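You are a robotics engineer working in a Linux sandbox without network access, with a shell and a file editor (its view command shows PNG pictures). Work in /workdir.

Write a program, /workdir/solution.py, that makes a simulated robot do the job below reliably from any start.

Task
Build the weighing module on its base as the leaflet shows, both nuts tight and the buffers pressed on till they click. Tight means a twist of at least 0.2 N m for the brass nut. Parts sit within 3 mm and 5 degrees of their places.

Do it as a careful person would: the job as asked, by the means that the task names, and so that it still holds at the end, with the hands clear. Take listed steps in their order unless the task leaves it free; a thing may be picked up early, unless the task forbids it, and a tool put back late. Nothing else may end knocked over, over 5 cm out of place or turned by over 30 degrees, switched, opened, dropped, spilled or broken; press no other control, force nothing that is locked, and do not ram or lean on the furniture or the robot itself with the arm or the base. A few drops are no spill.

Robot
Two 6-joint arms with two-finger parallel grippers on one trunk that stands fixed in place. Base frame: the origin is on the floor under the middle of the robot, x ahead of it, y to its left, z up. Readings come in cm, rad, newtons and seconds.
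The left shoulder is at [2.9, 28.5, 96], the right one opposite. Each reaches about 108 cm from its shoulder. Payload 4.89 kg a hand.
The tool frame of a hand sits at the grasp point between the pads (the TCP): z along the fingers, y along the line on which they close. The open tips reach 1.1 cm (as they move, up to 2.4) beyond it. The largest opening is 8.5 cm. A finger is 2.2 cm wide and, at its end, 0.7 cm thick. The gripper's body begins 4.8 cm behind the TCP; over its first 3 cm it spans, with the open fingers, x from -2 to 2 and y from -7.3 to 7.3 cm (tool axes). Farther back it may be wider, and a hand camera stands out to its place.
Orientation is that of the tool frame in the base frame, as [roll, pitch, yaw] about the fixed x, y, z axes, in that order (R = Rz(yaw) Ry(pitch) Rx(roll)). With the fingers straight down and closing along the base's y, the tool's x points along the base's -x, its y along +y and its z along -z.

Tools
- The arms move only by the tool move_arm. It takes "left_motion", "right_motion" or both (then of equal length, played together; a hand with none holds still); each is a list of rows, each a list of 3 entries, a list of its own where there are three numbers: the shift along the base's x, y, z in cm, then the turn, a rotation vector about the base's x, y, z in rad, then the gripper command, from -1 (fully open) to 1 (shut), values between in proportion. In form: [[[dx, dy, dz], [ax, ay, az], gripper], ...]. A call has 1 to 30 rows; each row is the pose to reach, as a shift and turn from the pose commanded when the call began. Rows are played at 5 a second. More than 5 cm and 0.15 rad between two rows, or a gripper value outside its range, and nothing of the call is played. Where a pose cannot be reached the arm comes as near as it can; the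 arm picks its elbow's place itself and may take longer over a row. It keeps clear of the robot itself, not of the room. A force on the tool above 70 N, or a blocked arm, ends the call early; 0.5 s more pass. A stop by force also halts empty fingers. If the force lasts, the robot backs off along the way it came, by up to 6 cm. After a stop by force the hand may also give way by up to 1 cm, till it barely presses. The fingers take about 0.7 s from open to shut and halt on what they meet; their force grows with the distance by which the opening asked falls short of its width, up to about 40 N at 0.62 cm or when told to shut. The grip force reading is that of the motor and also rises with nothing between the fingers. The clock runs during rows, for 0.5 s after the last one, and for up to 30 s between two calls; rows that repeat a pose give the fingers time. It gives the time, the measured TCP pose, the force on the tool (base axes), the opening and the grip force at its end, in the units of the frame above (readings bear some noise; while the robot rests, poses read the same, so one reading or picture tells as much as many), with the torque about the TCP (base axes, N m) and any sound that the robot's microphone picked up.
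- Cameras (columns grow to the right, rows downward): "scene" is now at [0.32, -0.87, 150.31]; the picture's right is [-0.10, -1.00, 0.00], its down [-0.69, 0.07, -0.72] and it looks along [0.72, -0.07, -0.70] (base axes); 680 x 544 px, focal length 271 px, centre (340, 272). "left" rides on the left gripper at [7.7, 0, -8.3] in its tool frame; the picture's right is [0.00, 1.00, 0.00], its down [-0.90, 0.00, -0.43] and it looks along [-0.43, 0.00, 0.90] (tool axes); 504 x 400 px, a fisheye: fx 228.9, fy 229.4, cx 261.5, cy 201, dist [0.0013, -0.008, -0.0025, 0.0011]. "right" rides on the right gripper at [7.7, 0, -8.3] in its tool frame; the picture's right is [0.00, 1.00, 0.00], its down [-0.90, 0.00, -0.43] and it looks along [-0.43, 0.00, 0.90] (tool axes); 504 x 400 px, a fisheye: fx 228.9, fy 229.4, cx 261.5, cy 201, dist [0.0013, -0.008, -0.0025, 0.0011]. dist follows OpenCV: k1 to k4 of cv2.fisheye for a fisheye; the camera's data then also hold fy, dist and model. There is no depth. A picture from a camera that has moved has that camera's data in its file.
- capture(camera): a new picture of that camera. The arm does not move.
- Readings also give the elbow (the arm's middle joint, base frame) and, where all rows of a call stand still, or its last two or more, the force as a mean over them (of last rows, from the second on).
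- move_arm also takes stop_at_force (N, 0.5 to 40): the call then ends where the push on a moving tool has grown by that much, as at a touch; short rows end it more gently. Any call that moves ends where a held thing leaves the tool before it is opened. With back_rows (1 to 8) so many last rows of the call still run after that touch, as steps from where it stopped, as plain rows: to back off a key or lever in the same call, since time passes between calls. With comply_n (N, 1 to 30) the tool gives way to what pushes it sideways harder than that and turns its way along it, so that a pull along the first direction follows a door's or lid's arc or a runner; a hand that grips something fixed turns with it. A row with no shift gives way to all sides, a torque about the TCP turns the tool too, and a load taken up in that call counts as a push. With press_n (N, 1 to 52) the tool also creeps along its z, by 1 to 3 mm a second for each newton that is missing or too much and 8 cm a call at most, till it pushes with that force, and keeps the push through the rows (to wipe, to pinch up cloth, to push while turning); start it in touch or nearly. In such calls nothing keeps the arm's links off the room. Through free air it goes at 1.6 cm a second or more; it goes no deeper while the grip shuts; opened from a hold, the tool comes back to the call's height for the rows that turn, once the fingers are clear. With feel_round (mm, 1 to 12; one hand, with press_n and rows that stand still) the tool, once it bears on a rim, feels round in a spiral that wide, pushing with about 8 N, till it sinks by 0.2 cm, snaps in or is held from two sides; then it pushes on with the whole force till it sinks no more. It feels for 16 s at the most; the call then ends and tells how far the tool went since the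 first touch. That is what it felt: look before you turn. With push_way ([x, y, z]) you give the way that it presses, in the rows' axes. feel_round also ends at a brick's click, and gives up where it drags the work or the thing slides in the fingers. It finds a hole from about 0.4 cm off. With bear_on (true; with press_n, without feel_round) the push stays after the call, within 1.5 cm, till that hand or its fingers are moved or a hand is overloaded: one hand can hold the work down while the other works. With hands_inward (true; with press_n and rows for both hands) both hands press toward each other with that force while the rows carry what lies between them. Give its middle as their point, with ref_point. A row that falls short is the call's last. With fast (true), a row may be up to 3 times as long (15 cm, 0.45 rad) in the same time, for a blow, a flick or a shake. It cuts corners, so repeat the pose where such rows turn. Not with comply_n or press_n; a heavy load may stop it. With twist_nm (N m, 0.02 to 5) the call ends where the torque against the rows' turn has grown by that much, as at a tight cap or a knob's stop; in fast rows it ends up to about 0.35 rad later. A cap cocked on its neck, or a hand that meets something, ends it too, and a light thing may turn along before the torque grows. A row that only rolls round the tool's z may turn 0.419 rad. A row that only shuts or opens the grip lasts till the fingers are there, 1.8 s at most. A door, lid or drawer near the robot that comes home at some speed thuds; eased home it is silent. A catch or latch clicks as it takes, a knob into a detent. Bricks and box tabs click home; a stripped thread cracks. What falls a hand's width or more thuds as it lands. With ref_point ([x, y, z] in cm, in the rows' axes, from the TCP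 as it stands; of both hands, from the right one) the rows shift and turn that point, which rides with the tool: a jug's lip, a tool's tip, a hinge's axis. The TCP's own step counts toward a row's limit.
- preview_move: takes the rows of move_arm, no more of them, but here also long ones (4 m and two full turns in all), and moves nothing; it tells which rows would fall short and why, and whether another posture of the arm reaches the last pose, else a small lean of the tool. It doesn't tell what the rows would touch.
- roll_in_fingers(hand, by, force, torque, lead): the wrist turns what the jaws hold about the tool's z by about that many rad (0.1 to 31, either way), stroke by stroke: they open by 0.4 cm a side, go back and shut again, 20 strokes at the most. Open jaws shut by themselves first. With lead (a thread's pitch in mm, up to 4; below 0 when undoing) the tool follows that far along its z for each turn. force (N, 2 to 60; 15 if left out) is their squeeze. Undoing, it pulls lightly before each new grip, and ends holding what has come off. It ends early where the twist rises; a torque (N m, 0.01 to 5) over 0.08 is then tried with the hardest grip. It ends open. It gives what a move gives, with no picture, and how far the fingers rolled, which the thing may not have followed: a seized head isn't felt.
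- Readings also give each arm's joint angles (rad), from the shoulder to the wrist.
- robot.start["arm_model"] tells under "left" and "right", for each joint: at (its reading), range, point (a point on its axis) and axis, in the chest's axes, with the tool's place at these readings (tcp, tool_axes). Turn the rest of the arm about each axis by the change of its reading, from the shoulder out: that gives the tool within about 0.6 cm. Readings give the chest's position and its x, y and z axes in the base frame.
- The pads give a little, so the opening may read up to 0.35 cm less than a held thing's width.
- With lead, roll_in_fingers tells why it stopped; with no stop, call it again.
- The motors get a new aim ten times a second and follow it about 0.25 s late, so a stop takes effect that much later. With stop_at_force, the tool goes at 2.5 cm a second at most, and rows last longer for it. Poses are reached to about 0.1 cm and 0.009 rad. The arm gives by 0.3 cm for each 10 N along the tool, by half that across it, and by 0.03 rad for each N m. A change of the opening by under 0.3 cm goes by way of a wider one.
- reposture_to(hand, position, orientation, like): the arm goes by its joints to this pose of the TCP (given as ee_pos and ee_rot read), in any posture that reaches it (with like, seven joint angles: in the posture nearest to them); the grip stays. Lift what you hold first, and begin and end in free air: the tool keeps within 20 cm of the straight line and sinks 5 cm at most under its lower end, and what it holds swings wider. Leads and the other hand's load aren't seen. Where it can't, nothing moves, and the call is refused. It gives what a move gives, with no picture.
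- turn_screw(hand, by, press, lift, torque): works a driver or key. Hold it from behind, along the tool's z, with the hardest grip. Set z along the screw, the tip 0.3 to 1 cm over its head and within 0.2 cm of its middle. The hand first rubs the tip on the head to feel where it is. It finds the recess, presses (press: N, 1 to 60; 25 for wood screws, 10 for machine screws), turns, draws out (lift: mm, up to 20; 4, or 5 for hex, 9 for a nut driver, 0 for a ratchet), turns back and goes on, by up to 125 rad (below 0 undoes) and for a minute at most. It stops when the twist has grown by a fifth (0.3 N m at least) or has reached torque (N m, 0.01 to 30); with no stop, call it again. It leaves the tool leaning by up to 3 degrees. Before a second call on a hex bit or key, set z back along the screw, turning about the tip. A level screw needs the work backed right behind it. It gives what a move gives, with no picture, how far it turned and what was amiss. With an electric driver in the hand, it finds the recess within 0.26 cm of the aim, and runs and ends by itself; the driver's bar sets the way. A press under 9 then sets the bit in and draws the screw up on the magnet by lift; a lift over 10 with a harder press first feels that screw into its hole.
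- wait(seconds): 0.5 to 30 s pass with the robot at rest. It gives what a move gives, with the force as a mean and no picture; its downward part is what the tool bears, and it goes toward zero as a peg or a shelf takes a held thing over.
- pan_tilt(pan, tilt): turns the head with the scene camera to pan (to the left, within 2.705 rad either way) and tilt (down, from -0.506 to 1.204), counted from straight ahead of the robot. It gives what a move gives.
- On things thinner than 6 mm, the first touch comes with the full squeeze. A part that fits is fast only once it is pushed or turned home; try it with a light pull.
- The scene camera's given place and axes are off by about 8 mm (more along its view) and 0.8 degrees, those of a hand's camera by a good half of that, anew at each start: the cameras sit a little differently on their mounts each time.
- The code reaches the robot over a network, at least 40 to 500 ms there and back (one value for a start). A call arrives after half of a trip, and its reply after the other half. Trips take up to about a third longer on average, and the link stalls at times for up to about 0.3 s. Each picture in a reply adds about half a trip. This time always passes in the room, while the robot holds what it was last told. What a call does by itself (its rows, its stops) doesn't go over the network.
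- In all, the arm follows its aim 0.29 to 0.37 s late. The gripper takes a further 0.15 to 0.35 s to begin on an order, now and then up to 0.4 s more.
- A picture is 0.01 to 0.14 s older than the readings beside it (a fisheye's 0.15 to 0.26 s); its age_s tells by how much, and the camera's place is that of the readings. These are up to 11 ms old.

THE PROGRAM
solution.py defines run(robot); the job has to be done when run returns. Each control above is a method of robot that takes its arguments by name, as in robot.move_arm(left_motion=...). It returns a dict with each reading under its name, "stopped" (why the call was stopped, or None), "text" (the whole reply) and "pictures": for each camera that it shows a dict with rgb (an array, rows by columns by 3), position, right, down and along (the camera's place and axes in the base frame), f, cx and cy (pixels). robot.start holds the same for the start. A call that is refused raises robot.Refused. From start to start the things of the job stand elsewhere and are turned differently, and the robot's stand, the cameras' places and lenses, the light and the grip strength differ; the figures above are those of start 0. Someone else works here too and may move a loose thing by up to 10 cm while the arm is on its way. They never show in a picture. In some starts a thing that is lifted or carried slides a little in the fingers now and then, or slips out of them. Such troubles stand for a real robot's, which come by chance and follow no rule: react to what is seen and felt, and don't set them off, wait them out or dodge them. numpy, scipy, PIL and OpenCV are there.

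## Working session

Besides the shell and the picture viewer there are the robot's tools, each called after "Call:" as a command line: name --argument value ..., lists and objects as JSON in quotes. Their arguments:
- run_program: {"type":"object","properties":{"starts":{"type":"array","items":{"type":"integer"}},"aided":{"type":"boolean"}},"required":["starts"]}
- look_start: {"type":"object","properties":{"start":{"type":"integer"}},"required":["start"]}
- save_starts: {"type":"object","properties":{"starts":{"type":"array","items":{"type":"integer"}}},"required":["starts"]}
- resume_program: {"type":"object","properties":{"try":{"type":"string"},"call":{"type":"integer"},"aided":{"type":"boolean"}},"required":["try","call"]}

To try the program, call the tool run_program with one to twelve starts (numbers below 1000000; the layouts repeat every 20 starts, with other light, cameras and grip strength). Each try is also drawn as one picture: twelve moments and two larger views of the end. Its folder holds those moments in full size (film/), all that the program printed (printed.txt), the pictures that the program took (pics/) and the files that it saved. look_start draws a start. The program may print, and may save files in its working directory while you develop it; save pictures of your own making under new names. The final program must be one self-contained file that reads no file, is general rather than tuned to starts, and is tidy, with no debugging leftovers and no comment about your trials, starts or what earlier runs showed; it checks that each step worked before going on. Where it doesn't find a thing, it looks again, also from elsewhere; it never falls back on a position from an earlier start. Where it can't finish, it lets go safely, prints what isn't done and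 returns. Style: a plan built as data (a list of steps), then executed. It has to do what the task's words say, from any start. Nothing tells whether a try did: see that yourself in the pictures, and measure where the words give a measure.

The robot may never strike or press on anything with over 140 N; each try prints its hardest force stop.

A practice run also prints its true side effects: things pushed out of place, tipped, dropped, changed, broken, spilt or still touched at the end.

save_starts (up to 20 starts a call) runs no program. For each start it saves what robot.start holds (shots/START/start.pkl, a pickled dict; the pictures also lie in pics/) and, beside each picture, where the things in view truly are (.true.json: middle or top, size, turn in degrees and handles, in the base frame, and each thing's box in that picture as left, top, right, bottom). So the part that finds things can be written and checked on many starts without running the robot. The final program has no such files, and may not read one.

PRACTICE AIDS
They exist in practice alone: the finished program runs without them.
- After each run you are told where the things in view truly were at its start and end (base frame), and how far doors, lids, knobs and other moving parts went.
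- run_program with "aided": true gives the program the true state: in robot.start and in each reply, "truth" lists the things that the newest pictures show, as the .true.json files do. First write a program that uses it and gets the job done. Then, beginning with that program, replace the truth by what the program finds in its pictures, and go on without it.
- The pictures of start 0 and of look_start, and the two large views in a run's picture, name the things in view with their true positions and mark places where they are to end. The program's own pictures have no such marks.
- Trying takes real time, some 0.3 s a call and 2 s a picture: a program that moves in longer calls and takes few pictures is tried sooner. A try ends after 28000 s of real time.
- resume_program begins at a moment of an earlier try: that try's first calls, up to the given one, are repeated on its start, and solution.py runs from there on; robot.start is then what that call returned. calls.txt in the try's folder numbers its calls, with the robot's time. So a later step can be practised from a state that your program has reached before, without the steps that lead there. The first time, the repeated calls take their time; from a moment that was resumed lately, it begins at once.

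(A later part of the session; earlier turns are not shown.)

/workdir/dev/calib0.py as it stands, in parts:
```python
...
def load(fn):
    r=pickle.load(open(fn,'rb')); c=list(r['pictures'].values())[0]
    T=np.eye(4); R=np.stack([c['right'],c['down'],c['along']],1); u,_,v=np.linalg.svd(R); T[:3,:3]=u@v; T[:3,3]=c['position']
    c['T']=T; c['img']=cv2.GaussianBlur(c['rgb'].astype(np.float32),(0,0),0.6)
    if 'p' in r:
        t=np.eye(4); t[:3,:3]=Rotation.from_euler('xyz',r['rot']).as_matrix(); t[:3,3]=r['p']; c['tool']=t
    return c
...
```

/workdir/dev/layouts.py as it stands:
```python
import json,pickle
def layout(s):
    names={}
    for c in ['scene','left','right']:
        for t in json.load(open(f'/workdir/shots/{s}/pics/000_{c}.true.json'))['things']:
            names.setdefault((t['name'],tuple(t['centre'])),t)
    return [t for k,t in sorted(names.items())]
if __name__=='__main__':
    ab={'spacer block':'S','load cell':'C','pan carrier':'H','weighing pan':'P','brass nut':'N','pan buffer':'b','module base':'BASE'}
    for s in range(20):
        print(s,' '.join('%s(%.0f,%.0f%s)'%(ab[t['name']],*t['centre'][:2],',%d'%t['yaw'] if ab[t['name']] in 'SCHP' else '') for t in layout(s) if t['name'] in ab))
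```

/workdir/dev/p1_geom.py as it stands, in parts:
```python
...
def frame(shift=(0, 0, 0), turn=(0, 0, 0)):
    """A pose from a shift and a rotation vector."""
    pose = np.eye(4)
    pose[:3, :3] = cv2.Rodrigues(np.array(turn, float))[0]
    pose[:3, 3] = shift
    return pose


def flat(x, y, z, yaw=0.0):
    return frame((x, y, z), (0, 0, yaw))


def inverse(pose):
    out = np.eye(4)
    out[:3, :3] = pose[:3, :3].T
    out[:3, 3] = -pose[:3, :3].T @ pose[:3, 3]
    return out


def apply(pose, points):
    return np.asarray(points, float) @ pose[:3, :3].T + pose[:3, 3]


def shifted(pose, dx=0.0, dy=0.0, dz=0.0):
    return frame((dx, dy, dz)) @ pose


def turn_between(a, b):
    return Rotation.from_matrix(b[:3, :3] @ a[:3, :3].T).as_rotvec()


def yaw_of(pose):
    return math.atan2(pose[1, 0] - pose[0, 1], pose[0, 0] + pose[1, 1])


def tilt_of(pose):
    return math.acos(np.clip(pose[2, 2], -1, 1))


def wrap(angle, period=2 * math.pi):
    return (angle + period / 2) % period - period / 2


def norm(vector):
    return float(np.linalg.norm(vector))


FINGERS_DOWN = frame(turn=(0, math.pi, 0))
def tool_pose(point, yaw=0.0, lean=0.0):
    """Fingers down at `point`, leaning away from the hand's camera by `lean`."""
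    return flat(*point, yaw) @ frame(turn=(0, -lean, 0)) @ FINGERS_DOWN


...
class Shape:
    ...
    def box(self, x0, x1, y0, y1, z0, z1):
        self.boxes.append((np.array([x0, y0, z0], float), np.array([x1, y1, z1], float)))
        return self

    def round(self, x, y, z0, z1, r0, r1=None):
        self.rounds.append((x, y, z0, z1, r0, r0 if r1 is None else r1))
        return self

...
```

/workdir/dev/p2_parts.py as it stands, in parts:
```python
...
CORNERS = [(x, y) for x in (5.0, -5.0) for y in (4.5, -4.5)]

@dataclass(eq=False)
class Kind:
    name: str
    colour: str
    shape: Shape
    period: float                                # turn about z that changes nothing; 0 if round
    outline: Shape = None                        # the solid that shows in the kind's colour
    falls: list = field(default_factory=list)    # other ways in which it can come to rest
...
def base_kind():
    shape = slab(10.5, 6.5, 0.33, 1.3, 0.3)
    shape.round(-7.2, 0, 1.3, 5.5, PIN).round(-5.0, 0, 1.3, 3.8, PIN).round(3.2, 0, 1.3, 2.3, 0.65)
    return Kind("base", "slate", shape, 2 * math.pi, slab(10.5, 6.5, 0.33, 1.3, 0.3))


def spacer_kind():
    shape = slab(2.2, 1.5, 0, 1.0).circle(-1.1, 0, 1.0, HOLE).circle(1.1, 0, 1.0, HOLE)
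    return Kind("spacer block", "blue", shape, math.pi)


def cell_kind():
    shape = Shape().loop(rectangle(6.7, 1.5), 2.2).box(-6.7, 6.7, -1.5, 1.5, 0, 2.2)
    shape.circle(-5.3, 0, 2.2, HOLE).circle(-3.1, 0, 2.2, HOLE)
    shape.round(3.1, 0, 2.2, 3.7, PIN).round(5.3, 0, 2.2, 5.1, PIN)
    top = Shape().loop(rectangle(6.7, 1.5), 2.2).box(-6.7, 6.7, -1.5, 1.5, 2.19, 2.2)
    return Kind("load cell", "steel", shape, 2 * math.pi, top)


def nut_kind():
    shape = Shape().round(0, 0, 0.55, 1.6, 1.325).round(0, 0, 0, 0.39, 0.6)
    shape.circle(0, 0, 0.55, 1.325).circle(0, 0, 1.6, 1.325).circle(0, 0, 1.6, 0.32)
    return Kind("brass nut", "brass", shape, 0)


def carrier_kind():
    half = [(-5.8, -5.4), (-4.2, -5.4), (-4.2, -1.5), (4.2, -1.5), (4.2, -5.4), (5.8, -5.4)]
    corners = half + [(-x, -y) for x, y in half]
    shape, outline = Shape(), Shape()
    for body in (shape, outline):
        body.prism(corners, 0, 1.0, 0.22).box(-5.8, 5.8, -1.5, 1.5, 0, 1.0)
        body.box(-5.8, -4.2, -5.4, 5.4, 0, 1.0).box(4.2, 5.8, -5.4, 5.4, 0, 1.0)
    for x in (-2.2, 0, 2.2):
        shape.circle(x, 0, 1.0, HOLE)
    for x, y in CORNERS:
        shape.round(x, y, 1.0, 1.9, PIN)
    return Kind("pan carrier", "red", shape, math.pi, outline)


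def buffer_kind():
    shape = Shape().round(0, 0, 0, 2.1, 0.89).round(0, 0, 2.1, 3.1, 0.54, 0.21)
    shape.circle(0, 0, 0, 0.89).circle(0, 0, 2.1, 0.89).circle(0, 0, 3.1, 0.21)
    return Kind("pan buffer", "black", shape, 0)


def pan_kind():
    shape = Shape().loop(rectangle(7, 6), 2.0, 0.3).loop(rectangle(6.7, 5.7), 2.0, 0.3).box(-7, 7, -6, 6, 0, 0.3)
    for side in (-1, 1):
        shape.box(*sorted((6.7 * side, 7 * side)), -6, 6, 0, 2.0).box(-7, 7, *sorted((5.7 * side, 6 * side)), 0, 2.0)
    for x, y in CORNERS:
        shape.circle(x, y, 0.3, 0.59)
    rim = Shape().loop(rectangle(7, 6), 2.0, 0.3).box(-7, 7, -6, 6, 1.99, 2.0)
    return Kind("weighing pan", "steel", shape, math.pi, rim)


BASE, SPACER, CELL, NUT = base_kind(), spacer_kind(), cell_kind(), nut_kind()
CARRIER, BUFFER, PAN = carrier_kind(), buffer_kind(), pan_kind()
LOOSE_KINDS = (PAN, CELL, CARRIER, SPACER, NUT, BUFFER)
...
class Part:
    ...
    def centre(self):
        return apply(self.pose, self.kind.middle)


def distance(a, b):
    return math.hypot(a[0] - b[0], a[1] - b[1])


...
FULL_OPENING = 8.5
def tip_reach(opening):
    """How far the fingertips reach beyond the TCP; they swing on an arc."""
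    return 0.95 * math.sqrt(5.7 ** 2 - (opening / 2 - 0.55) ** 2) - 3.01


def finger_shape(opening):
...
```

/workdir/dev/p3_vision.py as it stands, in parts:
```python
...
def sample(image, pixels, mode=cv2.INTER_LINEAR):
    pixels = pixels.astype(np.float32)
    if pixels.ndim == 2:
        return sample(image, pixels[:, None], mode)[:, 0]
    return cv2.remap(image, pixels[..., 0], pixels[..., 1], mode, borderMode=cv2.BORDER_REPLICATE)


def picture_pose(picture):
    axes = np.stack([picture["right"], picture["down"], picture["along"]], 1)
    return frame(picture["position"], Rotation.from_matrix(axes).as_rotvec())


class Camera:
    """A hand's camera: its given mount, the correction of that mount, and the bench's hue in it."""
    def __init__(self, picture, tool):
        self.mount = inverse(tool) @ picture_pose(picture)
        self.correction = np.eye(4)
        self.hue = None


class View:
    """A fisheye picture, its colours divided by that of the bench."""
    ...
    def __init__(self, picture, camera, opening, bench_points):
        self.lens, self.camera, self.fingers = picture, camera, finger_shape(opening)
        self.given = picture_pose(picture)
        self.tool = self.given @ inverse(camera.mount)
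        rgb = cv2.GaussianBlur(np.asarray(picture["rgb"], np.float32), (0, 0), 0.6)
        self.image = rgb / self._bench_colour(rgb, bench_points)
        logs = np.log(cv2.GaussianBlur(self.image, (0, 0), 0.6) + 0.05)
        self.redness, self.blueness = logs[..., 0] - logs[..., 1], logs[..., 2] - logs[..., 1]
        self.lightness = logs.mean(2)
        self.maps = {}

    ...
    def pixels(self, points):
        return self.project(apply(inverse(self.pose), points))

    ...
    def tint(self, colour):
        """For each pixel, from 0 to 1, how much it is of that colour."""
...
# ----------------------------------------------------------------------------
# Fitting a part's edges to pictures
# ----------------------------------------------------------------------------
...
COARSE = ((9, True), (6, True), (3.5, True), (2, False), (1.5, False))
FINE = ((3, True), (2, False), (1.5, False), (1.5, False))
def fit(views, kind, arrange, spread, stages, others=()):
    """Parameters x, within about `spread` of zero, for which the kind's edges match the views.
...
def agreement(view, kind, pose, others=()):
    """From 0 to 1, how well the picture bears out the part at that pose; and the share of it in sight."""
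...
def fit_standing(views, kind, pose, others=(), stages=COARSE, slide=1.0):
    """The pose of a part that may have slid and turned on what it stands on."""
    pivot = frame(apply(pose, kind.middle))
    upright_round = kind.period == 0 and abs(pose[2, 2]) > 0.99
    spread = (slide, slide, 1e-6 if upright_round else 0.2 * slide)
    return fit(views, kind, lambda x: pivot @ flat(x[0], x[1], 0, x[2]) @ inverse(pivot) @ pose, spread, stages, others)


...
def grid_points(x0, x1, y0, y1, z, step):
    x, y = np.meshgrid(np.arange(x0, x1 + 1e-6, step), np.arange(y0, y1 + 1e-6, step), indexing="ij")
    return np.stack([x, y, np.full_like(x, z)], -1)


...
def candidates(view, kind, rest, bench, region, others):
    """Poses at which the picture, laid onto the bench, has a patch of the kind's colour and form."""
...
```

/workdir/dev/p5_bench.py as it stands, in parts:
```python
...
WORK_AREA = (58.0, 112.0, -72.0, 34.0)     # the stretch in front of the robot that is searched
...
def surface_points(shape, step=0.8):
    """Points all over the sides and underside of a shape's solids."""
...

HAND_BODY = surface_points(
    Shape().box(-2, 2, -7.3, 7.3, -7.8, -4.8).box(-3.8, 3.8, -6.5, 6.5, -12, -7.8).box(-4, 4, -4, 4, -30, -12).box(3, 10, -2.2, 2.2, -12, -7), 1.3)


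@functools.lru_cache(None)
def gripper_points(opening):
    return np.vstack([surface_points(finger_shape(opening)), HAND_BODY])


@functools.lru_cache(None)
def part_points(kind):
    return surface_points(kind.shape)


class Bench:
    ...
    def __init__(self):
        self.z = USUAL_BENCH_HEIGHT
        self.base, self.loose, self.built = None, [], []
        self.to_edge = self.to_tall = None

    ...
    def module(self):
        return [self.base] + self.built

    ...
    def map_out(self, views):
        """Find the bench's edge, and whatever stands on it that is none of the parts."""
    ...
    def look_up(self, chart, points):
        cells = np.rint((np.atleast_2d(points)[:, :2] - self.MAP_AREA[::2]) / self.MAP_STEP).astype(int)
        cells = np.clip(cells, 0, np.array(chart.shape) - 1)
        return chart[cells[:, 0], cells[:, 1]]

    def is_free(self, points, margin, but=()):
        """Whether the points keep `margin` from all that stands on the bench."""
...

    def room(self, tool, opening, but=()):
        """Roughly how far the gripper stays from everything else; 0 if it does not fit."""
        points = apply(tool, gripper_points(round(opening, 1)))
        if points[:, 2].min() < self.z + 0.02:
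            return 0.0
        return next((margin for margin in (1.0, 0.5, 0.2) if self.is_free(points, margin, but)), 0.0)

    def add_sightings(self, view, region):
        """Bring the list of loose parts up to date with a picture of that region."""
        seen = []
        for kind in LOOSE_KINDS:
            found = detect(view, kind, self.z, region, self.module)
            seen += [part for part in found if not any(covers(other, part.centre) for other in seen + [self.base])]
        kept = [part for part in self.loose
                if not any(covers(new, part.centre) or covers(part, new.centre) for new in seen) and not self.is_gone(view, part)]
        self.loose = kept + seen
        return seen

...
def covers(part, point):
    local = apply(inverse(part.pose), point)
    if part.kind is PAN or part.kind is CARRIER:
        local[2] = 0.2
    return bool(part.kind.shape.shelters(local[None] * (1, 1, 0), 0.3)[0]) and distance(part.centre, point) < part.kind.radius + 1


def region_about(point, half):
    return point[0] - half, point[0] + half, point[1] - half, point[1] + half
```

```bash
cd /workdir/dev; python - <<'E'
import re
s=open('p2_parts.py').read()
s=s.replace('''@dataclass(eq=False)
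class Kind:
    name: str
    colour: str
    shape: Shape
    period: float                                # turn about z that changes nothing; 0 if round
''','''@dataclass(frozen=True)
class Grip:
    """A place to hold a part: the pads lie along `yaw`, `width` apart, their tips at height `z`."""
    x: float
    y: float
    z: float
    yaw: float
    width: float
    cost: float = 0.0


def grips_all_round(z, width):
    return [Grip(0, 0, z, yaw, width) for yaw in np.arange(0, math.pi - 0.01, math.pi / 10)]


@dataclass(eq=False)
class Kind:
    name: str
    colour: str
    shape: Shape
    period: float                                # turn about z that changes nothing; 0 if round
    grips: list
''')
s=s.replace('Kind("base", "slate", shape, 2 * math.pi, slab','Kind("base", "slate", shape, 2 * math.pi, [], slab')
s=s.replace('Kind("spacer block", "blue", shape, math.pi)','Kind("spacer block", "blue", shape, math.pi, [Grip(0, 0, 0.18, 0, 3.0), Grip(0, 0, 0.18, math.pi / 2, 4.4, 0.3)])')
s=s.replace('Kind("load cell", "steel", shape, 2 * math.pi, top)','Kind("load cell", "steel", shape, 2 * math.pi, [Grip(x, 0, 0.3, 0, 3.0, abs(x) / 2) for x in (0, -1.5, 1.5)], top)')
s=s.replace('Kind("brass nut", "brass", shape, 0)','Kind("brass nut", "brass", shape, 0, grips_all_round(0.35, 2.65))')
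s=s.replace('''    return Kind("pan carrier", "red", shape, math.pi, outline)''','''    by_arms = [Grip(x, y * 0.65, 0.18, math.pi / 2, 1.6, 2.0) for x, y in CORNERS]
    return Kind("pan carrier", "red", shape, math.pi, [Grip(0, 0, 0.18, 0, 3.0)] + by_arms, outline)''')
s=s.replace('Kind("pan buffer", "black", shape, 0)','Kind("pan buffer", "black", shape, 0, grips_all_round(0.5, 1.78))')
s=s.replace('''    return Kind("weighing pan", "steel", shape, math.pi, rim)''','''    by_walls = [Grip(0, 5.85 * side, 0.5, 0, 0.3) for side in (-1, 1)] + [Grip(6.85 * side, 0, 0.5, math.pi / 2, 0.3, 0.2) for side in (-1, 1)]
    return Kind("weighing pan", "steel", shape, math.pi, by_walls, rim)''')
open('p2_parts.py','w').write(s)

s=open('p3_vision.py').read()
s=s.replace('''        self.mount = inverse(tool) @ picture_pose(picture)
        self.correction = np.eye(4)
        self.hue = None
''','''        self.mount, self.count = np.eye(4), 0
        self.correction = np.eye(4)
        self.hue = None
        self.note_mount(picture, tool)

    def note_mount(self, picture, tool):
        """Average the given mount over the pictures, as each reading bears some noise."""
        self.count += 1
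        self.mount = blend(self.mount, inverse(tool) @ picture_pose(picture), 1 / self.count)
''')
s=s.replace('''        self.tool = self.given @ inverse(camera.mount)
''','''        self.tool = self.given @ inverse(camera.mount)
''')
open('p3_vision.py','w').write(s)

s=open('p1_geom.py').read()
s=s.replace('''def yaw_of(pose):''','''def blend(a, b, share):
    """The pose that lies that share of the way from a to b."""
    pose = frame(turn=share * turn_between(a, b)) @ a
    pose[:3, 3] = a[:3, 3] + share * (b[:3, 3] - a[:3, 3])
    return pose


def yaw_of(pose):''')
s=s.replace('"""Fingers down at `point`, leaning away from the hand\'s camera by `lean`."""','"""Fingers down at `point`, swung away from the hand\'s camera by `lean`."""')
open('p1_geom.py','w').write(s)
E
cat > p4_arm.py <<'E'
# ----------------------------------------------------------------------------
# An arm
# ----------------------------------------------------------------------------


class Arm:
    ROW_SHIFT, ROW_TURN = 4.0, 0.14
    WRIST_LIMIT = 2.92

    def __init__(self, robot, name):
        self.robot, self.name, self.reply = robot, name, robot.start
        self.aim, self.grip = self.pose, -1.0
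        self.held = None    # the part in the fingers, its pose in the tool frame
        self.camera = Camera(robot.start["pictures"][name], self.pose)
        model = robot.start["arm_model"][name]
        points, axes = np.array(model["point"]), np.array(model["axis"])

        def link(a, b):
            return norm(np.cross(points[b] - points[a], axes[1]))

        self.shoulder = points[0] + robot.start["chest position"]
        self.span = link(1, 3) + link(3, 4)
        self.wrist_link = link(4, 6) if link(5, 6) < 1 else abs((points[6] - points[5]) @ axes[5])
        self.hand_length = norm(np.cross(np.array(model["tcp"]) - points[5], axes[5]))
        self.side_step = float((points[5] - points[0]) @ axes[1])

    def read(self, name):
        return self.reply[f"{self.name}_{name}"]

    @property
    def pose(self):
        return frame(self.read("ee_pos"), Rotation.from_euler("xyz", self.read("ee_rot")).as_rotvec())

    @property
    def opening(self):
        return self.read("grip_width")

    def posture(self, pose):
        """For a tool pose: the forearm's end, the arm's heading and the wrist's roll."""
        fingers = pose[:3, 2]
        wrist = pose[:3, 3] - self.hand_length * fingers - self.shoulder
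        heading = math.atan2(wrist[1], wrist[0]) - math.asin(self.side_step / max(math.hypot(*wrist[:2]), 20))
        across = np.array([-math.sin(heading), math.cos(heading), 0])
        outward = np.cross(fingers, across)
        outward /= norm(outward)
        forearm = wrist - self.side_step * across - self.wrist_link * outward
        return forearm, heading, math.atan2(pose[:3, 1] @ -outward, pose[:3, 0] @ -outward)

    def slack(self, pose):
        """How much farther the arm could stretch."""
        return self.span - norm(self.posture(pose)[0])

    def roll(self, pose):
        return self.posture(pose)[2]

    def reaches(self, pose, slack=0.5):
        forearm, _, roll = self.posture(pose)
        return self.span - norm(forearm) > slack and abs(roll) < self.WRIST_LIMIT

    def within_reach(self, pose, slack=1.0):
        """The pose, drawn in toward the shoulder as far as the arm needs."""
        inward = self.shoulder[:2] - pose[:2, 3]
        while self.slack(pose) < slack:
            pose = shifted(pose, *(0.3 * inward / norm(inward)))
        return pose

    def unwound(self, pose):
        """A tool pose as position, lean and the yaw that the wrist gets to without passing its stop."""
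        axis = np.cross((0, 0, -1), pose[:3, 2])
        lean = axis / (norm(axis) + 1e-12) * math.acos(np.clip(-pose[2, 2], -1, 1))
        yaw = yaw_of(frame(turn=-lean) @ pose @ inverse(FINGERS_DOWN))
        _, heading, roll = self.posture(pose)
        return np.r_[pose[:3, 3], lean, heading + roll + wrap(yaw - heading - roll)]

    def path(self, *poses, step=ROW_SHIFT):
        """The poses of the rows that lead from the first tool pose through the others."""
        rows = []
        for a, b in zip(map(self.unwound, poses), map(self.unwound, poses[1:])):
            turn = math.hypot(norm(b[3:6] - a[3:6]), b[6] - a[6]) * 1.05
            count = math.ceil(max(norm(b[:3] - a[:3]) / step, turn / self.ROW_TURN, 1e-3))
            rows += [frame(p[:3], p[3:6]) @ flat(0, 0, 0, p[6]) @ FINGERS_DOWN for p in np.linspace(a, b, count + 1)[1:]]
        return rows

    def play(self, poses, **options):
        """Go through the poses in as few calls as may be. Tells whether no call was stopped."""
        while poses:
            count = next((k for k, pose in enumerate(poses[:30]) if norm(turn_between(self.aim, pose)) > 2.8), 30)
            batch, poses = poses[:count], poses[count:]
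            rows = [[(pose[:3, 3] - self.aim[:3, 3]).tolist(), turn_between(self.aim, pose).tolist(), self.grip] for pose in batch]
            self.reply = self.robot.move_arm(**{f"{self.name}_motion": rows}, **options)
            self.aim = batch[-1]
            if self.reply["stopped"]:
                self.aim = self.pose
                return False
            if norm(self.pose[:3, 3] - self.aim[:3, 3]) > 0.4 or norm(turn_between(self.aim, self.pose)) > 0.03:
                self.aim = self.pose
        return True

    def move(self, *goals, step=ROW_SHIFT, **options):
        """A move through free air; where it ends also corrects what the arm is thought to aim at."""
        poses = self.path(self.aim, *goals, step=step)
        arrived = self.play(poses + poses[-1:] * 2, **options)
        self.aim = blend(self.aim, self.pose, 0.5)
        return arrived

    def use(self, control, **arguments):
        """Call one of the robot's other controls for this hand."""
        self.reply = getattr(self.robot, control)(hand=self.name, **arguments)
        self.aim = self.pose
        return self.reply

    def work_fingers(self, opening):
        """Open the fingers that wide; 0 shuts them."""
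        self.grip = float(np.clip(1 - 2 * opening / FULL_OPENING, -1, 1))
        self.play([self.aim])
        self.play([self.aim])


E
python - <<'E'
s=open('/workdir/dev/p5_bench.py').read()
a=s.index('HAND_BODY = '); b=s.index('@functools.lru_cache(None)\ndef part_points')
s=s[:a]+'''HAND_BODY = surface_points(
    Shape().box(-2, 2, -7.3, 7.3, -7.8, -4.8).box(-3.8, 3.8, -6.5, 6.5, -12, -7.8).box(-4, 4, -4, 4, -18, -12)
    .box(-5.5, 5.5, -5.5, 5.5, -30, -18).box(3, 9.7, -2.2, 2.2, -12, -7), 1.3)


@functools.lru_cache(None)
def finger_points(opening):
    return surface_points(finger_shape(opening), 0.6)


'''+s[b:]
a=s.index('    def room(');b=s.index('    def add_sightings')
s=s[:a]+'''    def room(self, tool, opening, but=(), margins=(1.0, 0.5, 0.2)):
        """The first of the margins that the gripper keeps from everything; 0 if it keeps none."""
        fingers, body = apply(tool, finger_points(round(opening, 1))), apply(tool, HAND_BODY)
        if fingers[:, 2].min() < self.z + 0.02 or body[:, 2].min() < self.z + 0.8 or not self.is_free(body, 0.6):
            return 0.0
        return next((margin for margin in margins if self.is_free(fingers, margin, but)), 0.0)

'''+s[b:]
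s=s.replace('self.base, self.loose, self.built = None, [], []','self.loose, self.built = [], {}')
s=s.replace('return [self.base] + self.built','return list(self.built.values())')
s=s.replace('for other in seen + [self.base])]','for other in seen + self.module)]')
open('/workdir/dev/p5_bench.py','w').write(s)
E
cat > p6_plan.py <<'E'
# ----------------------------------------------------------------------------
# The plan, in the leaflet's order
# ----------------------------------------------------------------------------


@dataclass(frozen=True)
class Step:
    name: str
    kind: Kind
    onto: str       # the part whose pins take this one
    place: tuple    # in that part's frame
    pins: float     # how far the pins stand above the place
    fixing: str     # "slip", "screw" or "click"


PLAN = [
    Step("lower spacer", SPACER, "base", (-6.1, 0, 1.3), 4.2, "slip"),
    Step("load cell", CELL, "base", (-1.9, 0, 2.3), 3.2, "slip"),
    Step("lower nut", NUT, "base", (-7.2, 0, 4.5), 1.0, "screw"),
    Step("upper spacer", SPACER, "load cell", (4.2, 0, 2.2), 2.9, "slip"),
    Step("carrier", CARRIER, "load cell", (5.3, 0, 3.2), 1.9, "slip"),
    Step("upper nut", NUT, "load cell", (5.3, 0, 4.2), 0.9, "screw"),
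    *[Step(f"buffer {k + 1}", BUFFER, "carrier", (x, y, 1.0), 0.9, "click") for k, (x, y) in enumerate(CORNERS)],
    Step("pan", PAN, "carrier", (0, 0, 3.1), 1.0, "slip"),
]


class Trouble(Exception):
    """A try went wrong; the step may be tried again."""


# ----------------------------------------------------------------------------
# Choosing grasps, places and ways
# ----------------------------------------------------------------------------

LEANS = (0, 0.1, -0.1, 0.2, -0.2, 0.3, -0.3, 0.42, -0.42, 0.55, -0.55, 0.7, -0.7)
APPROACH = 5.0    # how far back along the fingers the hand waits and looks before a grasp
HOVER = 0.8       # how far above its pins a part waits while the hand looks at it


@dataclass(eq=False)
class Grasp:
    part: Part
    held: np.ndarray    # the part's pose in the tool frame
    width: float
    opening: float
    cost: float

    @property
    def tool(self):
        return self.part.pose @ inverse(self.held)


def backed_off(tool, length):
    return tool @ frame((0, 0, -length))


def ways_to_hold(part):
    """Every grip of the part, with the camera on either side and the fingers at every lean."""
    for grip in part.kind.grips:
        for yaw in (grip.yaw, grip.yaw + math.pi):
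            for lean in LEANS:
                sine = math.sin(lean)
                tips = flat(grip.x, grip.y, grip.z, yaw) @ tool_pose((1.1 * sine, 0, 1.1 * abs(sine)), 0, lean)
                held = inverse(backed_off(tips, tip_reach(grip.width)))
                yield Grasp(part, held, grip.width, grip.width, grip.cost + 4 * abs(lean))


def has_room(bench, grasp):
    """Whether the open fingers can come down round the part; sets the opening and adds to the cost."""
    for play, cost in ((1.8, 0.0), (1.1, 0.4)):
        room = min(bench.room(backed_off(grasp.tool, back), grasp.width + play, [grasp.part]) for back in (0, 2.5, APPROACH))
        if room:
            grasp.opening, grasp.cost = grasp.width + play, grasp.cost + cost + 1 - room
            return True
    return False


def best_grasp(bench, arm, part, suits=lambda grasp: True):
    """The cheapest grasp that the arm reaches, that has room and that suits; None if there is none."""
    grasps = [grasp for grasp in ways_to_hold(part)
              if arm.reaches(grasp.tool) and arm.reaches(shifted(backed_off(grasp.tool, APPROACH), dz=1))]
    for grasp in grasps:
        grasp.cost += 0.15 * abs(arm.roll(grasp.tool))
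    best = None
    for grasp in sorted(grasps, key=lambda grasp: grasp.cost):
        if best and grasp.cost > best.cost:
            break
        if has_room(bench, grasp) and (not best or grasp.cost < best.cost) and suits(grasp):
            best = grasp
    return best


def place_of(bench, step):
    return bench.built[step.onto].pose @ frame(step.place)


def seat_for(bench, arm, step, held, width):
    """The pose in which a part, so held, is best set on its place; None if the hand cannot do that."""
    lean = math.acos(np.clip(-held[2, 2], -1, 1))
    if lean > {"slip": 0.45, "click": 0.35, "screw": 0.07}[step.fixing]:
        return None
    seats = [place_of(bench, step) @ flat(0, 0, 0, yaw) for yaw in np.arange(0, 2 * math.pi - 0.01, step.kind.period or math.pi / 10)]
    for seat in sorted(seats, key=lambda seat: abs(arm.roll(seat @ inverse(held)))):
        tool = seat @ inverse(held)
        if (arm.reaches(tool) and arm.reaches(shifted(tool, dz=step.pins + HOVER), 0.3)
                and bench.room(tool, width + 1.0, margins=(0.03,))):
            return seat
    return None


def direct_grasp(bench, arm, part, step):
    """A grasp with which the part can go straight to its place."""
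    return best_grasp(bench, arm, part, lambda grasp: seat_for(bench, arm, step, grasp.held, grasp.width) is not None)


def free_spot(bench, arm, fitter, step, width):
    """Where `arm` can put down the part that it holds, so that `fitter` can take it straight to its place."""
    kind, held = arm.held.kind, arm.held.pose
    here, goal = apply(arm.aim @ held, kind.middle), place_of(bench, step)[:3, 3]
    spots = grid_points(*WORK_AREA, bench.z, 2.5).reshape(-1, 3)
    spots = [spot for spot in spots[bench.look_up(bench.to_edge, spots) > kind.high[1] + 2.5]
             if fitter.slack(tool_pose(spot + (0, 0, APPROACH + 3))) > 1.5]
    spots.sort(key=lambda spot: distance(spot, here) + 0.5 * distance(spot, goal))
    yaws = sorted(np.arange(0, 2 * math.pi - 0.01, math.pi / 8), key=lambda yaw: abs(arm.roll(flat(*goal, yaw) @ inverse(held))))
    for margin in (2.5, 1.2):
        for spot in spots:
            if not bench.is_free(spot[None], kind.high[1] * (kind is not CARRIER) + margin):
                continue
            for yaw in yaws:
                pose = flat(*spot, yaw)
                points, tool = apply(pose, part_points(kind)), pose @ inverse(held)
                if (arm.reaches(tool) and arm.reaches(shifted(backed_off(tool, APPROACH), dz=1))
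                        and bench.look_up(bench.to_edge, points).min() > 2 and bench.is_free(points, margin)
                        and all(bench.room(backed_off(tool, back), width + 1.4) >= 0.5 for back in (0, 2.5, APPROACH))
                        and direct_grasp(bench, fitter, Part(kind, pose), step)):
                    return pose
    return None


def is_clear(bench, arm, tool, margin):
    """Whether the hand, and what it holds, can be at that pose."""
    if not arm.reaches(tool, 0.1) or not bench.room(tool, arm.opening, margins=(margin,)):
        return False
    if arm.held is None:
        return True
    points = apply(tool @ arm.held.pose, part_points(arm.held.kind))
    return points[:, 2].min() > bench.z + margin and bench.is_free(points, margin)


def way_to(bench, arm, goal):
    """Poses that lead the hand up, across and down to the goal, no higher than it needs."""
    start = arm.aim
    top = max(start[2, 3], goal[2, 3])
    for margin in (1.5, 0.6):
        for rise in (0, 1, 2, 3.5, 5, 7, 10, 14):
            up, over = (arm.within_reach(shifted(pose, dz=top + rise - pose[2, 3]), 0.2) for pose in (start, goal))
            across = [arm.within_reach(pose, 0.2) for pose in arm.path(up, over, step=3.0)]
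            near_end = 2 * margin + 1
            if all(is_clear(bench, arm, pose, margin if min(norm(pose[:3, 3] - end[:3, 3]) for end in (start, goal)) > near_end else 0.3)
                   for pose in arm.path(up, *across, step=1.5)):
                return [up, *across, goal]
    return None


def viewpoint(arm, target, away, yaw=0.0, lean=0.0):
    """A tool pose from which the hand's camera sees the target, clear of the fingers."""
    pose = tool_pose((0, 0, 0), yaw, lean)
    eye, sight = (pose @ arm.camera.mount)[:3, 3], pose[:3, :3] @ (-0.25, 0, 0.968)
    return arm.within_reach(shifted(pose, *(np.array(target) - away * sight - eye)))


E
cat > p7_job.py <<'E'
# ----------------------------------------------------------------------------
# The job
# ----------------------------------------------------------------------------

TIGHT = 0.3      # N m with which the nuts are done up
PITCH = 1.0      # mm


class Job:
    def __init__(self, robot):
        self.robot, self.bench = robot, Bench()
        self.left, self.right = Arm(robot, "left"), Arm(robot, "right")

    # -- moving and looking

    def travel(self, arm, goal):
        way = way_to(self.bench, arm, goal)
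        if way is None:
            raise Trouble("no clear way for the hand")
        if not arm.move(*way, step=3.0 if arm.held else Arm.ROW_SHIFT):
            raise Trouble(f"the hand was stopped on its way: {arm.reply['stopped']}")

    def park(self, arm):
        """Take the hand back to its own side, high above the bench's front."""
        goal = tool_pose((WORK_AREA[0] - 6, arm.shoulder[1] * 1.1, self.bench.z + 26))
        if norm(arm.aim[:3, 3] - goal[:3, 3]) > 1:
            self.travel(arm, goal)

    def take_turn(self, arm):
        self.park(self.left if arm is self.right else self.right)

    def look(self, arm):
        picture = self.robot.capture(camera=arm.name)["pictures"][arm.name]
        arm.camera.note_mount(picture, arm.pose)
        return View(picture, arm.camera, arm.opening, self.bench.points())

    def look_from(self, arm, pose):
        self.travel(arm, pose)
        return self.look(arm)

    # -- getting to know the bench

    def survey(self):
        """Pictures of the whole work area from above, each with the region that it shows well."""
        x0, x1, y0, y1 = WORK_AREA
        shots = []
        for arm, stops in ((self.left, (0.68, 0.86)), (self.right, (0.56, 0.38, 0.2))):
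            self.take_turn(arm)
            for share in stops:
                y = y0 + share * (y1 - y0)
                view = self.look_from(arm, viewpoint(arm, ((x0 + x1) / 2 - 4, y, self.bench.z), 34))
                shots.append((view, (x0, x1, max(y - 24, y0), min(y + 24, y1))))
        return shots

    def find_base(self, shots):
        found = []
        for view, region in shots:
            for pose in candidates(view, BASE, np.eye(4), self.bench.z, region, ()):
                pose = fit_standing([view], BASE, pose)
                score, share = agreement(view, BASE, pose)
                ways = [pose, pose @ flat(0, 0, 0, math.pi)]
                brass = [sample(view.tint("brass"), view.pixels(apply(way, grid_points(2.4, 4, -0.8, 0.8, 2, 0.2)))).mean() for way in ways]
                if score > 0.4 and share > 0.5 and max(brass) > 0.1:
                    found.append(Part(BASE, ways[int(np.argmax(brass))], score * share))
        if not found:
            raise Trouble("the base is not to be seen")
        self.bench.built["base"] = max(found, key=lambda part: part.score)

    def calibrate(self, arm, angles, also=()):
        """Find where the hand's camera truly sits from pictures of the base; the right one also places the base."""
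        base, camera = self.bench.built["base"], arm.camera
        self.take_turn(arm)
        middle = apply(base.pose, (0, 0, 1.3))
        views = [self.look_from(arm, viewpoint(arm, middle, 21, yaw, lean)) for yaw, lean in angles] + list(also)
        first, correction = base.pose, camera.correction

        def arrange(x):
            camera.correction = correction @ frame(x[:3], x[3:6])
            return shifted(first, *x[6:9]) @ flat(0, 0, 0, x[9])

        slack = 1.0 if arm is self.right else 1e-5
        spread = (0.5, 0.5, 0.5, 0.015, 0.015, 0.015, slack, slack, slack, 0.05 * slack)
        base.pose = fit(views, BASE, arrange, spread, ((14, True), (10, True)) + COARSE + FINE[2:], self.bench.loose)
        self.bench.z = base.pose[2, 3]
        if np.median([agreement(view, BASE, base.pose, self.bench.loose)[0] for view in views]) < 0.6:
            camera.correction, base.pose = correction, first
            raise Trouble(f"the {arm.name} camera's pictures of the base do not agree")

    def take_stock(self, shots):
        self.bench.loose = []
        for view, region in shots:
            self.bench.add_sightings(view, region)
        self.bench.map_out([view for view, _ in shots])

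    def prepare(self):
        shots = self.survey()
        self.find_base(shots)
        self.take_stock(shots)
        self.calibrate(self.right, ((-2.2, 0), (-1.4, 0), (-0.7, 0.35), (0, 0), (0.7, 0.35), (1.6, 0), (2.4, -0.2)))
        self.calibrate(self.left, ((-1.6, 0.2), (-0.6, 0.3), (0.5, 0.2)))
        self.take_stock(shots)

    # -- fetching a part

    def choose(self, step):
        """The arm and the grasp for the step's next move, and whether that takes the part straight to its place."""
        parts = [part for part in self.bench.loose if part.kind is step.kind]
        options = [(self.right, direct_grasp(self.bench, self.right, part, step), True) for part in parts]
        if not any(grasp for _, grasp, _ in options):
            options = [(arm, best_grasp(self.bench, arm, part), False) for part in parts for arm in (self.right, self.left)]
        options = [option for option in options if option[1]]
        if not options:
            raise Trouble(f"no {step.kind.name} is to be had")
        return min(options, key=lambda option: option[1].cost)

    def close_in(self, arm, grasp):
        """Bring the open hand over the part and look. Tells whether the grasp still holds good."""
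        part, bench = grasp.part, self.bench
        self.take_turn(arm)
        self.travel(arm, viewpoint_over(bench, arm, grasp))
        arm.work_fingers(grasp.opening)
        view = self.look(arm)
        others = [other for other in bench.module + bench.loose if other is not part]
        before, pose = part.centre, fit_standing([view], part.kind, part.pose, others)
        score, share = agreement(view, part.kind, pose, others)
        bench.loose.remove(part)
        bench.add_sightings(view, region_about(before, 16))
        if score < 0.5 or share < 0.3:
            return False
        part.pose = pose
        bench.loose = [other for other in bench.loose if not covers(part, other.centre)] + [part]
        return distance(before, part.centre) < 1.5 and arm.reaches(grasp.tool, 0.2) and has_room(bench, grasp)

    def pick(self, arm, grasp):
        above = backed_off(grasp.tool, APPROACH)
        arm.work_fingers(grasp.opening)
        arm.move(above)
        if not arm.move(backed_off(grasp.tool, 3.2), grasp.tool, step=0.4, stop_at_force=8):
            arm.move(above)
            raise Trouble(f"the fingers met something over the {grasp.part.kind.name}")
        arm.work_fingers(0)
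        if not -0.45 < arm.opening - grasp.width < 0.15 or arm.opening < 0.03:
            arm.work_fingers(max(grasp.opening, arm.opening + 1))
            arm.move(above)
            raise Trouble(f"the fingers did not close on the {grasp.part.kind.name}")
        self.bench.loose.remove(grasp.part)
        arm.held, arm.width = Part(grasp.part.kind, grasp.held), grasp.width
        if not arm.move(arm.within_reach(shifted(arm.aim, dz=2.0), 0.2), step=0.7):
            raise Trouble(f"the {grasp.part.kind.name} slipped as it was lifted")

    def measure_hold(self, arm):
        """Look at the part in the fingers and bring its pose there up to date."""
        view, held = self.look(arm), arm.held
        pivot = frame((0, 0, tip_reach(arm.width) - 0.8))

        def arrange(x):
            return view.tool @ pivot @ frame(x[:3], x[3:]) @ inverse(pivot) @ held.pose

        pose = fit([view], held.kind, arrange, (0.3, 0.03, 0.03, 0.003, 0.005, 0.01), COARSE)
        if agreement(view, held.kind, pose)[0] < 0.3:
            raise Trouble(f"the {held.kind.name} is not in the fingers as it should be")
        held.pose = inverse(view.tool) @ pose
        return view

    def let_go(self, arm, back):
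        """Open the fingers a little and draw them away; gives the part as it was left."""
        part = Part(arm.held.kind, arm.pose @ arm.held.pose)
        arm.work_fingers(arm.width + 1.2)
        arm.held = None
        arm.move(arm.within_reach(backed_off(arm.aim, back), 0.2), step=1.5)
        return part

    def put_down(self, arm, pose):
        self.travel(arm, arm.within_reach(shifted(pose, dz=2.0) @ inverse(arm.held.pose), 0.2))
        self.measure_hold(arm)
        tool = pose @ inverse(arm.held.pose)
        arm.play(arm.path(arm.aim, shifted(tool, dz=0.5), step=0.4) + arm.path(shifted(tool, dz=0.5), shifted(tool, dz=-0.15), step=0.1), stop_at_force=4)
        self.let_go(arm, APPROACH)
        self.bench.loose.append(Part(pose=pose, kind=self.moved_kind))

    def fetch(self, step):
        """Get a part for the step into the right hand, if need be by way of a better spot."""
        for _ in range(8):
            arm, grasp, direct = self.choose(step)
            if not self.close_in(arm, grasp):
                continue
            self.pick(arm, grasp)
            if direct:
                return
            spot = free_spot(self.bench, arm, self.right, step, arm.width)
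            if spot is None:
                raise Trouble(f"no free spot for the {step.kind.name}")
            self.moved_kind = step.kind
            self.put_down(arm, spot)
        raise Trouble(f"the {step.kind.name} could not be fetched")

    # -- fitting a part

    def line_up(self, step):
        """Hold the part just above its pins; gives the tool pose at which it is home."""
        arm = self.right
        seat = seat_for(self.bench, arm, step, arm.held.pose, arm.width)
        if seat is None:
            raise Trouble(f"the {step.kind.name} is held badly for its place")
        self.travel(arm, shifted(seat, dz=step.pins + HOVER) @ inverse(arm.held.pose))
        self.measure_hold(arm)
        if step.kind.period == 0:
            seat = seat @ flat(0, 0, 0, yaw_of(inverse(seat) @ arm.pose @ arm.held.pose))
        home = seat @ inverse(arm.held.pose)
        arm.move(shifted(home, dz=step.pins + HOVER - 0.3))
        return home

    def lower(self, home, pins, force):
        """Down along the pins until the part bears on something; gives how far above home that is."""
        arm, heights = self.right, [pins + 0.3, pins - 0.3, 0.3, -0.3]
        rows = arm.path(arm.aim, shifted(home, dz=heights[0]))
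        for start, end, step in zip(heights, heights[1:], (0.1, 0.3, 0.1)):
            rows += arm.path(shifted(home, dz=start), shifted(home, dz=end), step=step)
        arm.play(rows, stop_at_force=force)
        return arm.pose[2, 3] - home[2, 3]

    def slip(self, step, home):
        gap = self.lower(home, step.pins, 7)
        if gap > 0.2:
            self.right.move(shifted(home, dz=step.pins + HOVER), step=0.5)
            raise Trouble(f"the {step.kind.name} stopped {gap:.1f} cm above its place")

    def screw(self, step, home):
        raise NotImplementedError

    def click(self, step, home):
        raise NotImplementedError

    def inspect(self, step, part):
        """Look at a part that has been fitted, and note where it truly sits."""
        arm, bench = self.right, self.bench
        others = bench.module + bench.loose
        views = [self.look(arm)]
        pose = fit_standing(views, part.kind, part.pose, others, COARSE[2:] + FINE[-1:], 0.3)
        part.pose = pose
        bench.built[step.name] = part

    def do(self, step):
        self.fetch(step)
        home = self.line_up(step)
        seat = home @ self.right.held.pose
        getattr(self, step.fixing)(step, home)
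        self.let_go(self.right, step.pins + 3)
        self.inspect(step, Part(step.kind, seat))


def viewpoint_over(bench, arm, grasp):
    """Back along the fingers from the grasp, as far as the hand needs with its present opening."""
    poses = [arm.within_reach(backed_off(grasp.tool, APPROACH + more), 0.2) for more in (0, 2, 4, 7)]
    return next((pose for pose in poses if is_clear(bench, arm, pose, 0.6)), poses[-1])


E
cat > p8_run.py <<'E'
def run(robot):
    job = Job(robot)
    job.prepare()
    for step in PLAN:
        job.do(step)
E
cat > devtail.py <<'E'

# ======================= development harness (not part of the final program)
import pickle, io, os, sys, time, traceback, json
np.set_printoptions(precision=3, suppress=True, linewidth=200)
_KINDS = {k.name: k for k in LOOSE_KINDS + (BASE,)}
class _Spy:
    def __init__(s, robot): s.r = robot; s.start = robot.start; s.Refused = robot.Refused; s.n = CALL0; s.pics = 0
    def __getattr__(s, name):
        f = getattr(s.r, name)
        def g(**kw):
            r = f(**kw); s.n += 1
            h = kw.get('hand') or ('left' if 'left_motion' in kw else 'right')
            if name == 'capture': s.pics += 1
            elif h + '_ee_pos' in r and VERBOSE:
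                o = {k: v for k, v in kw.items() if 'motion' not in k}
                print(f"  [{s.n}] t={r['time']} {name} {h[0]} n={len(kw.get(h + '_motion', []))} {o or ''} p={r[h + '_ee_pos']} r={r[h + '_ee_rot']} F={r.get(h + '_mean force') or r[h + '_ft_force']} M={r[h + '_moment']} w={r[h + '_grip_width']} g={r[h + '_gripper_force']}", r['stopped'] or '',
                      {k: v for k, v in r.items() if not k.startswith(('left_', 'right_', 'chest', 'head')) and k not in ('time', 'text', 'stopped', 'pictures', 'truth')} or '')
                if name != 'move_arm' or set(o) - {'stop_at_force'} or r['stopped'] or 'sound' in r['text'].lower(): print('     TEXT', ' | '.join(l for l in r['text'].split('\n') if not l.startswith(('left_', 'right_', 'chest', 'head', 'time'))))
            return r
        return g
class _P(pickle.Pickler):
    def persistent_id(s, o):
        if isinstance(o, Kind): return 'K' + o.name
        if isinstance(o, _Spy): return 'R'
        if isinstance(o, type) and o.__name__ in ('Job', 'Arm', 'Bench', 'Part', 'Camera', 'Grasp', 'Step'): return 'C' + o.__name__
class _U(pickle.Unpickler):
    robot = None
    def persistent_load(s, p): return _KINDS[p[1:]] if p[0] == 'K' else s.robot if p == 'R' else globals()[p[1:]]
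def _save(o, fn):
    with open(fn, 'wb') as f: _P(f).dump(o)
def _load(fn, robot=None):
    u = _U(open(fn, 'rb')); u.robot = robot; return u.load()
def _d(p): return f"({p[0, 3]:.2f},{p[1, 3]:.2f},{p[2, 3]:.2f}) yaw {math.degrees(yaw_of(p)):.1f} tilt {math.degrees(tilt_of(p)):.1f}"
def _strip(job):
    for a in (job.left, job.right): a.reply = {k: v for k, v in a.reply.items() if k != 'pictures'}
def _wrap(cls, name, before=None, after=None):
    if not hasattr(cls, name): return
    f = getattr(cls, name)
    def g(s, *a, **k):
        c = before(s, *a) if before else None
        try: r = f(s, *a, **k)
        except Trouble as e:
            if not getattr(e, 'shown', 0): print(f'!! Trouble in {name} at call {s.robot.n}: {e}'); e.shown = 1
            raise
        if after: after(s, r, c, *a)
        return r
    setattr(cls, name, g)
def _ck(s, label):
    _strip(s); _save(s, f'ck_{s.robot.n}.pkl'); print(f'== {label} (checkpoint {s.robot.n})')
def _after_look(s, v, c, arm):
    _strip(s); pic = dict(v.lens); pic['rgb'] = cv2.imencode('.png', np.ascontiguousarray(pic['rgb']))[1]
    _save((pic, arm.name, s, sys._getframe(2).f_code.co_name), f'look_{s.robot.n}.pkl')
    if VERBOSE: print(f'  [{s.robot.n}] look {arm.name} for {sys._getframe(2).f_code.co_name}')
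def _stock(s, *a):
    print('  loose:', '; '.join(f'{p.kind.name.split()[-1]} ({p.centre[0]:.1f},{p.centre[1]:.1f}) {math.degrees(yaw_of(p.pose)):.0f} s{p.score:.2f}' + (f' tilt {math.degrees(tilt_of(p.pose)):.0f}' if tilt_of(p.pose) > .1 else '') for p in s.bench.loose))
_wrap(Job, 'look', None, _after_look)
_wrap(Job, 'do', lambda s, st: _ck(s, st.name))
_wrap(Job, 'line_up', lambda s, st: _ck(s, 'line_up ' + st.name), lambda s, r, c, st: None)
_wrap(Job, 'take_stock', None, _stock)
_wrap(Job, 'calibrate', None, lambda s, r, c, arm, *a: print('  calibrated', arm.name, arm.camera.correction[:3, 3], turn_between(np.eye(4), arm.camera.correction), 'base', _d(s.bench.built['base'].pose), 'mount', arm.camera.mount[:3, 3]))
_wrap(Job, 'choose', None, lambda s, r, c, *a: print('  choose', r[0].name, 'direct' if r[2] else 'MOVE', r[1].part.kind.name, _d(r[1].part.pose), f'cost {r[1].cost:.2f} lean {math.acos(min(1, -r[1].tool[2, 2])):.2f} w {r[1].width} open {r[1].opening:.1f}'))
_wrap(Job, 'close_in', None, lambda s, r, c, arm, g: print('  close_in', r, _d(g.part.pose)))
_wrap(Job, 'measure_hold', lambda s, arm: arm.held.pose.copy(), lambda s, r, c, arm: print('  hold moved', (arm.held.pose[:3, 3] - c[:3, 3]), turn_between(c, arm.held.pose), 'agree %.2f %.2f' % agreement(r, arm.held.kind, r.tool @ arm.held.pose)))
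_wrap(Job, 'lower', None, lambda s, r, c, *a: print('  lower gap %.2f' % r))
_wrap(Job, 'inspect', None, lambda s, r, c, st, *a: print('  inspect', st.name, 'in base frame', _d(inverse(s.bench.built['base'].pose) @ s.bench.built[st.name].pose), 'world', _d(s.bench.built[st.name].pose)) if st.name in s.bench.built else None)
for _n in ('travel', 'pick', 'fetch', 'slip', 'screw', 'click', 'put_down', 'find_base'): _wrap(Job, _n)
_real_run = run
def run(robot):
    spy = _Spy(robot)
    try:
        if RESUME:
            job = _load(RESUME, spy)
            for a in (job.left, job.right):
                if a.name + '_ee_pos' in robot.start: a.reply = robot.start
            experiment(job)
        elif 'experiment' in globals():
            experiment(Job(spy))
        else:
            _real_run(spy)
    except Exception:
        traceback.print_exc(file=sys.stdout)
    print('calls', spy.n, 'pictures', spy.pics, 'cpu', time.process_time())
E
cat > build.py <<'E'
import sys,glob,re
# build.py final | dev [exp.py] [checkpoint] [-q]
src=''.join(open(f).read() for f in sorted(glob.glob('/workdir/dev/p[0-9]_*.py')))
a=[x for x in sys.argv[1:] if x!='-q']
if a[0]=='dev':
    ck=a[2] if len(a)>2 else None
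    src+=f"\nVERBOSE={'-q' not in sys.argv}\nRESUME={ck!r}\nCALL0={int(re.search(r'ck_(\d+)',ck).group(1)) if ck else 0}\n"+open('/workdir/dev/devtail.py').read()
    if len(a)>1 and a[1]!='-': src+=open(a[1]).read()
compile(src,'solution.py','exec')
open('/workdir/solution.py','w').write(src)
print(len(src.splitlines()),'lines')
E
cat > e1.py <<'E'
def experiment(job):
    job.prepare()
    for st in PLAN[:2]: job.do(st)
    _ck(job,'nut')
    job.fetch(PLAN[2]); home=job.line_up(PLAN[2]); _ck(job,'over stud')
E
cat >> lib.py <<'E'
VERBOSE=False;RESUME=None;CALL0=0
_t=open('/workdir/dev/devtail.py').read(); exec(_t[:_t.index("_wrap(Job, 'look'")])
def load_look(run,n):
    fn=glob.glob(f'/workdir/runs/{run:03d}_*/look_{n}.pkl')[0]
    pic,name,job,why=_load(fn); pic['rgb']=cv2.imdecode(pic['rgb'],1); arm=getattr(job,name)
    return View(pic,arm.camera,arm.opening,job.bench.points()),job,arm,why
def looks(run): return sorted(int(f.split('_')[-1][:-4]) for f in glob.glob(f'/workdir/runs/{run:03d}_*/look_*.pkl'))
E
python build.py dev e1.py
```

```text
1399 lines
```

```bash
cd /workdir/dev; cat > t4.py <<'E'
exec(open('/workdir/dev/lib.py').read())
from layouts import layout
BASES={1:(85.2,-11),6:(85.2,-16),9:(85.2,-16),10:(85.2,-11),11:(85.2,-16),12:(90.2,-11),13:(90.2,-21),14:(85.2,-16),16:(85.2,-11)}
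def setup(s):
    class R: start=pickle.load(open(f'/workdir/shots/{s}/start.pkl','rb'))
    job=Job(R); b=job.bench
    for t in layout(s):
        if t['name']=='module base': BASES[s]=t['centre'][:2]
        if t['name'] in _KINDS: b.loose.append(Part(_KINDS[t['name']],flat(*t['centre'][:2],74,np.radians(t['yaw']))))
    bx,by=BASES[s]; b.built['base']=Part(BASE,flat(bx,by,74,-math.pi/2))
    P=grid_points(*b.MAP_AREA,74,b.MAP_STEP)
    b.to_edge=np.maximum(0,np.minimum(P[...,0]-(bx-25),by+38-P[...,1]))
    b.to_tall=np.hypot(np.maximum(0,bx+18-P[...,0]),np.maximum(0,np.abs(P[...,1]-by)-21))
    return job
if __name__=='__main__':
  for s in map(int,sys.argv[1:]) if sys.argv[1:] else range(20):
    job=setup(s); b=job.bench; out=[]; t0=time.time()
    for st in PLAN:
        try:
            for k in range(3):
                arm,g,direct=job.choose(st); b.loose.remove(g.part)
                lean=math.acos(min(1,-g.tool[2,2]))
                if direct:
                    seat=seat_for(b,arm,st,g.held,g.width); b.built[st.name]=Part(st.kind,seat); out.append(f'{st.kind.name.split()[-1][:3]}{lean:.1f}'); break
                arm.held=Part(st.kind,g.held); arm.aim=g.tool
                sp=free_spot(b,arm,job.right,st,g.width); arm.held=None
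                if sp is None: raise Trouble('no spot')
                out.append(f'[{arm.name[0]}{lean:.1f} w{g.width}>{sp[0,3]:.0f},{sp[1,3]:.0f}]'); b.loose.append(Part(st.kind,sp))
        except Trouble as e:
            out.append(f'FAIL({st.name}: {e})'); b.built[st.name]=Part(st.kind,place_of(b,st))
    print(s,' '.join(out),'%.0fs'%(time.time()-t0))
E
python t4.py
```

```text
Still running in the background as job /tmp/bash_jobs.1000/8284bf858e81 (pid 1712).
```

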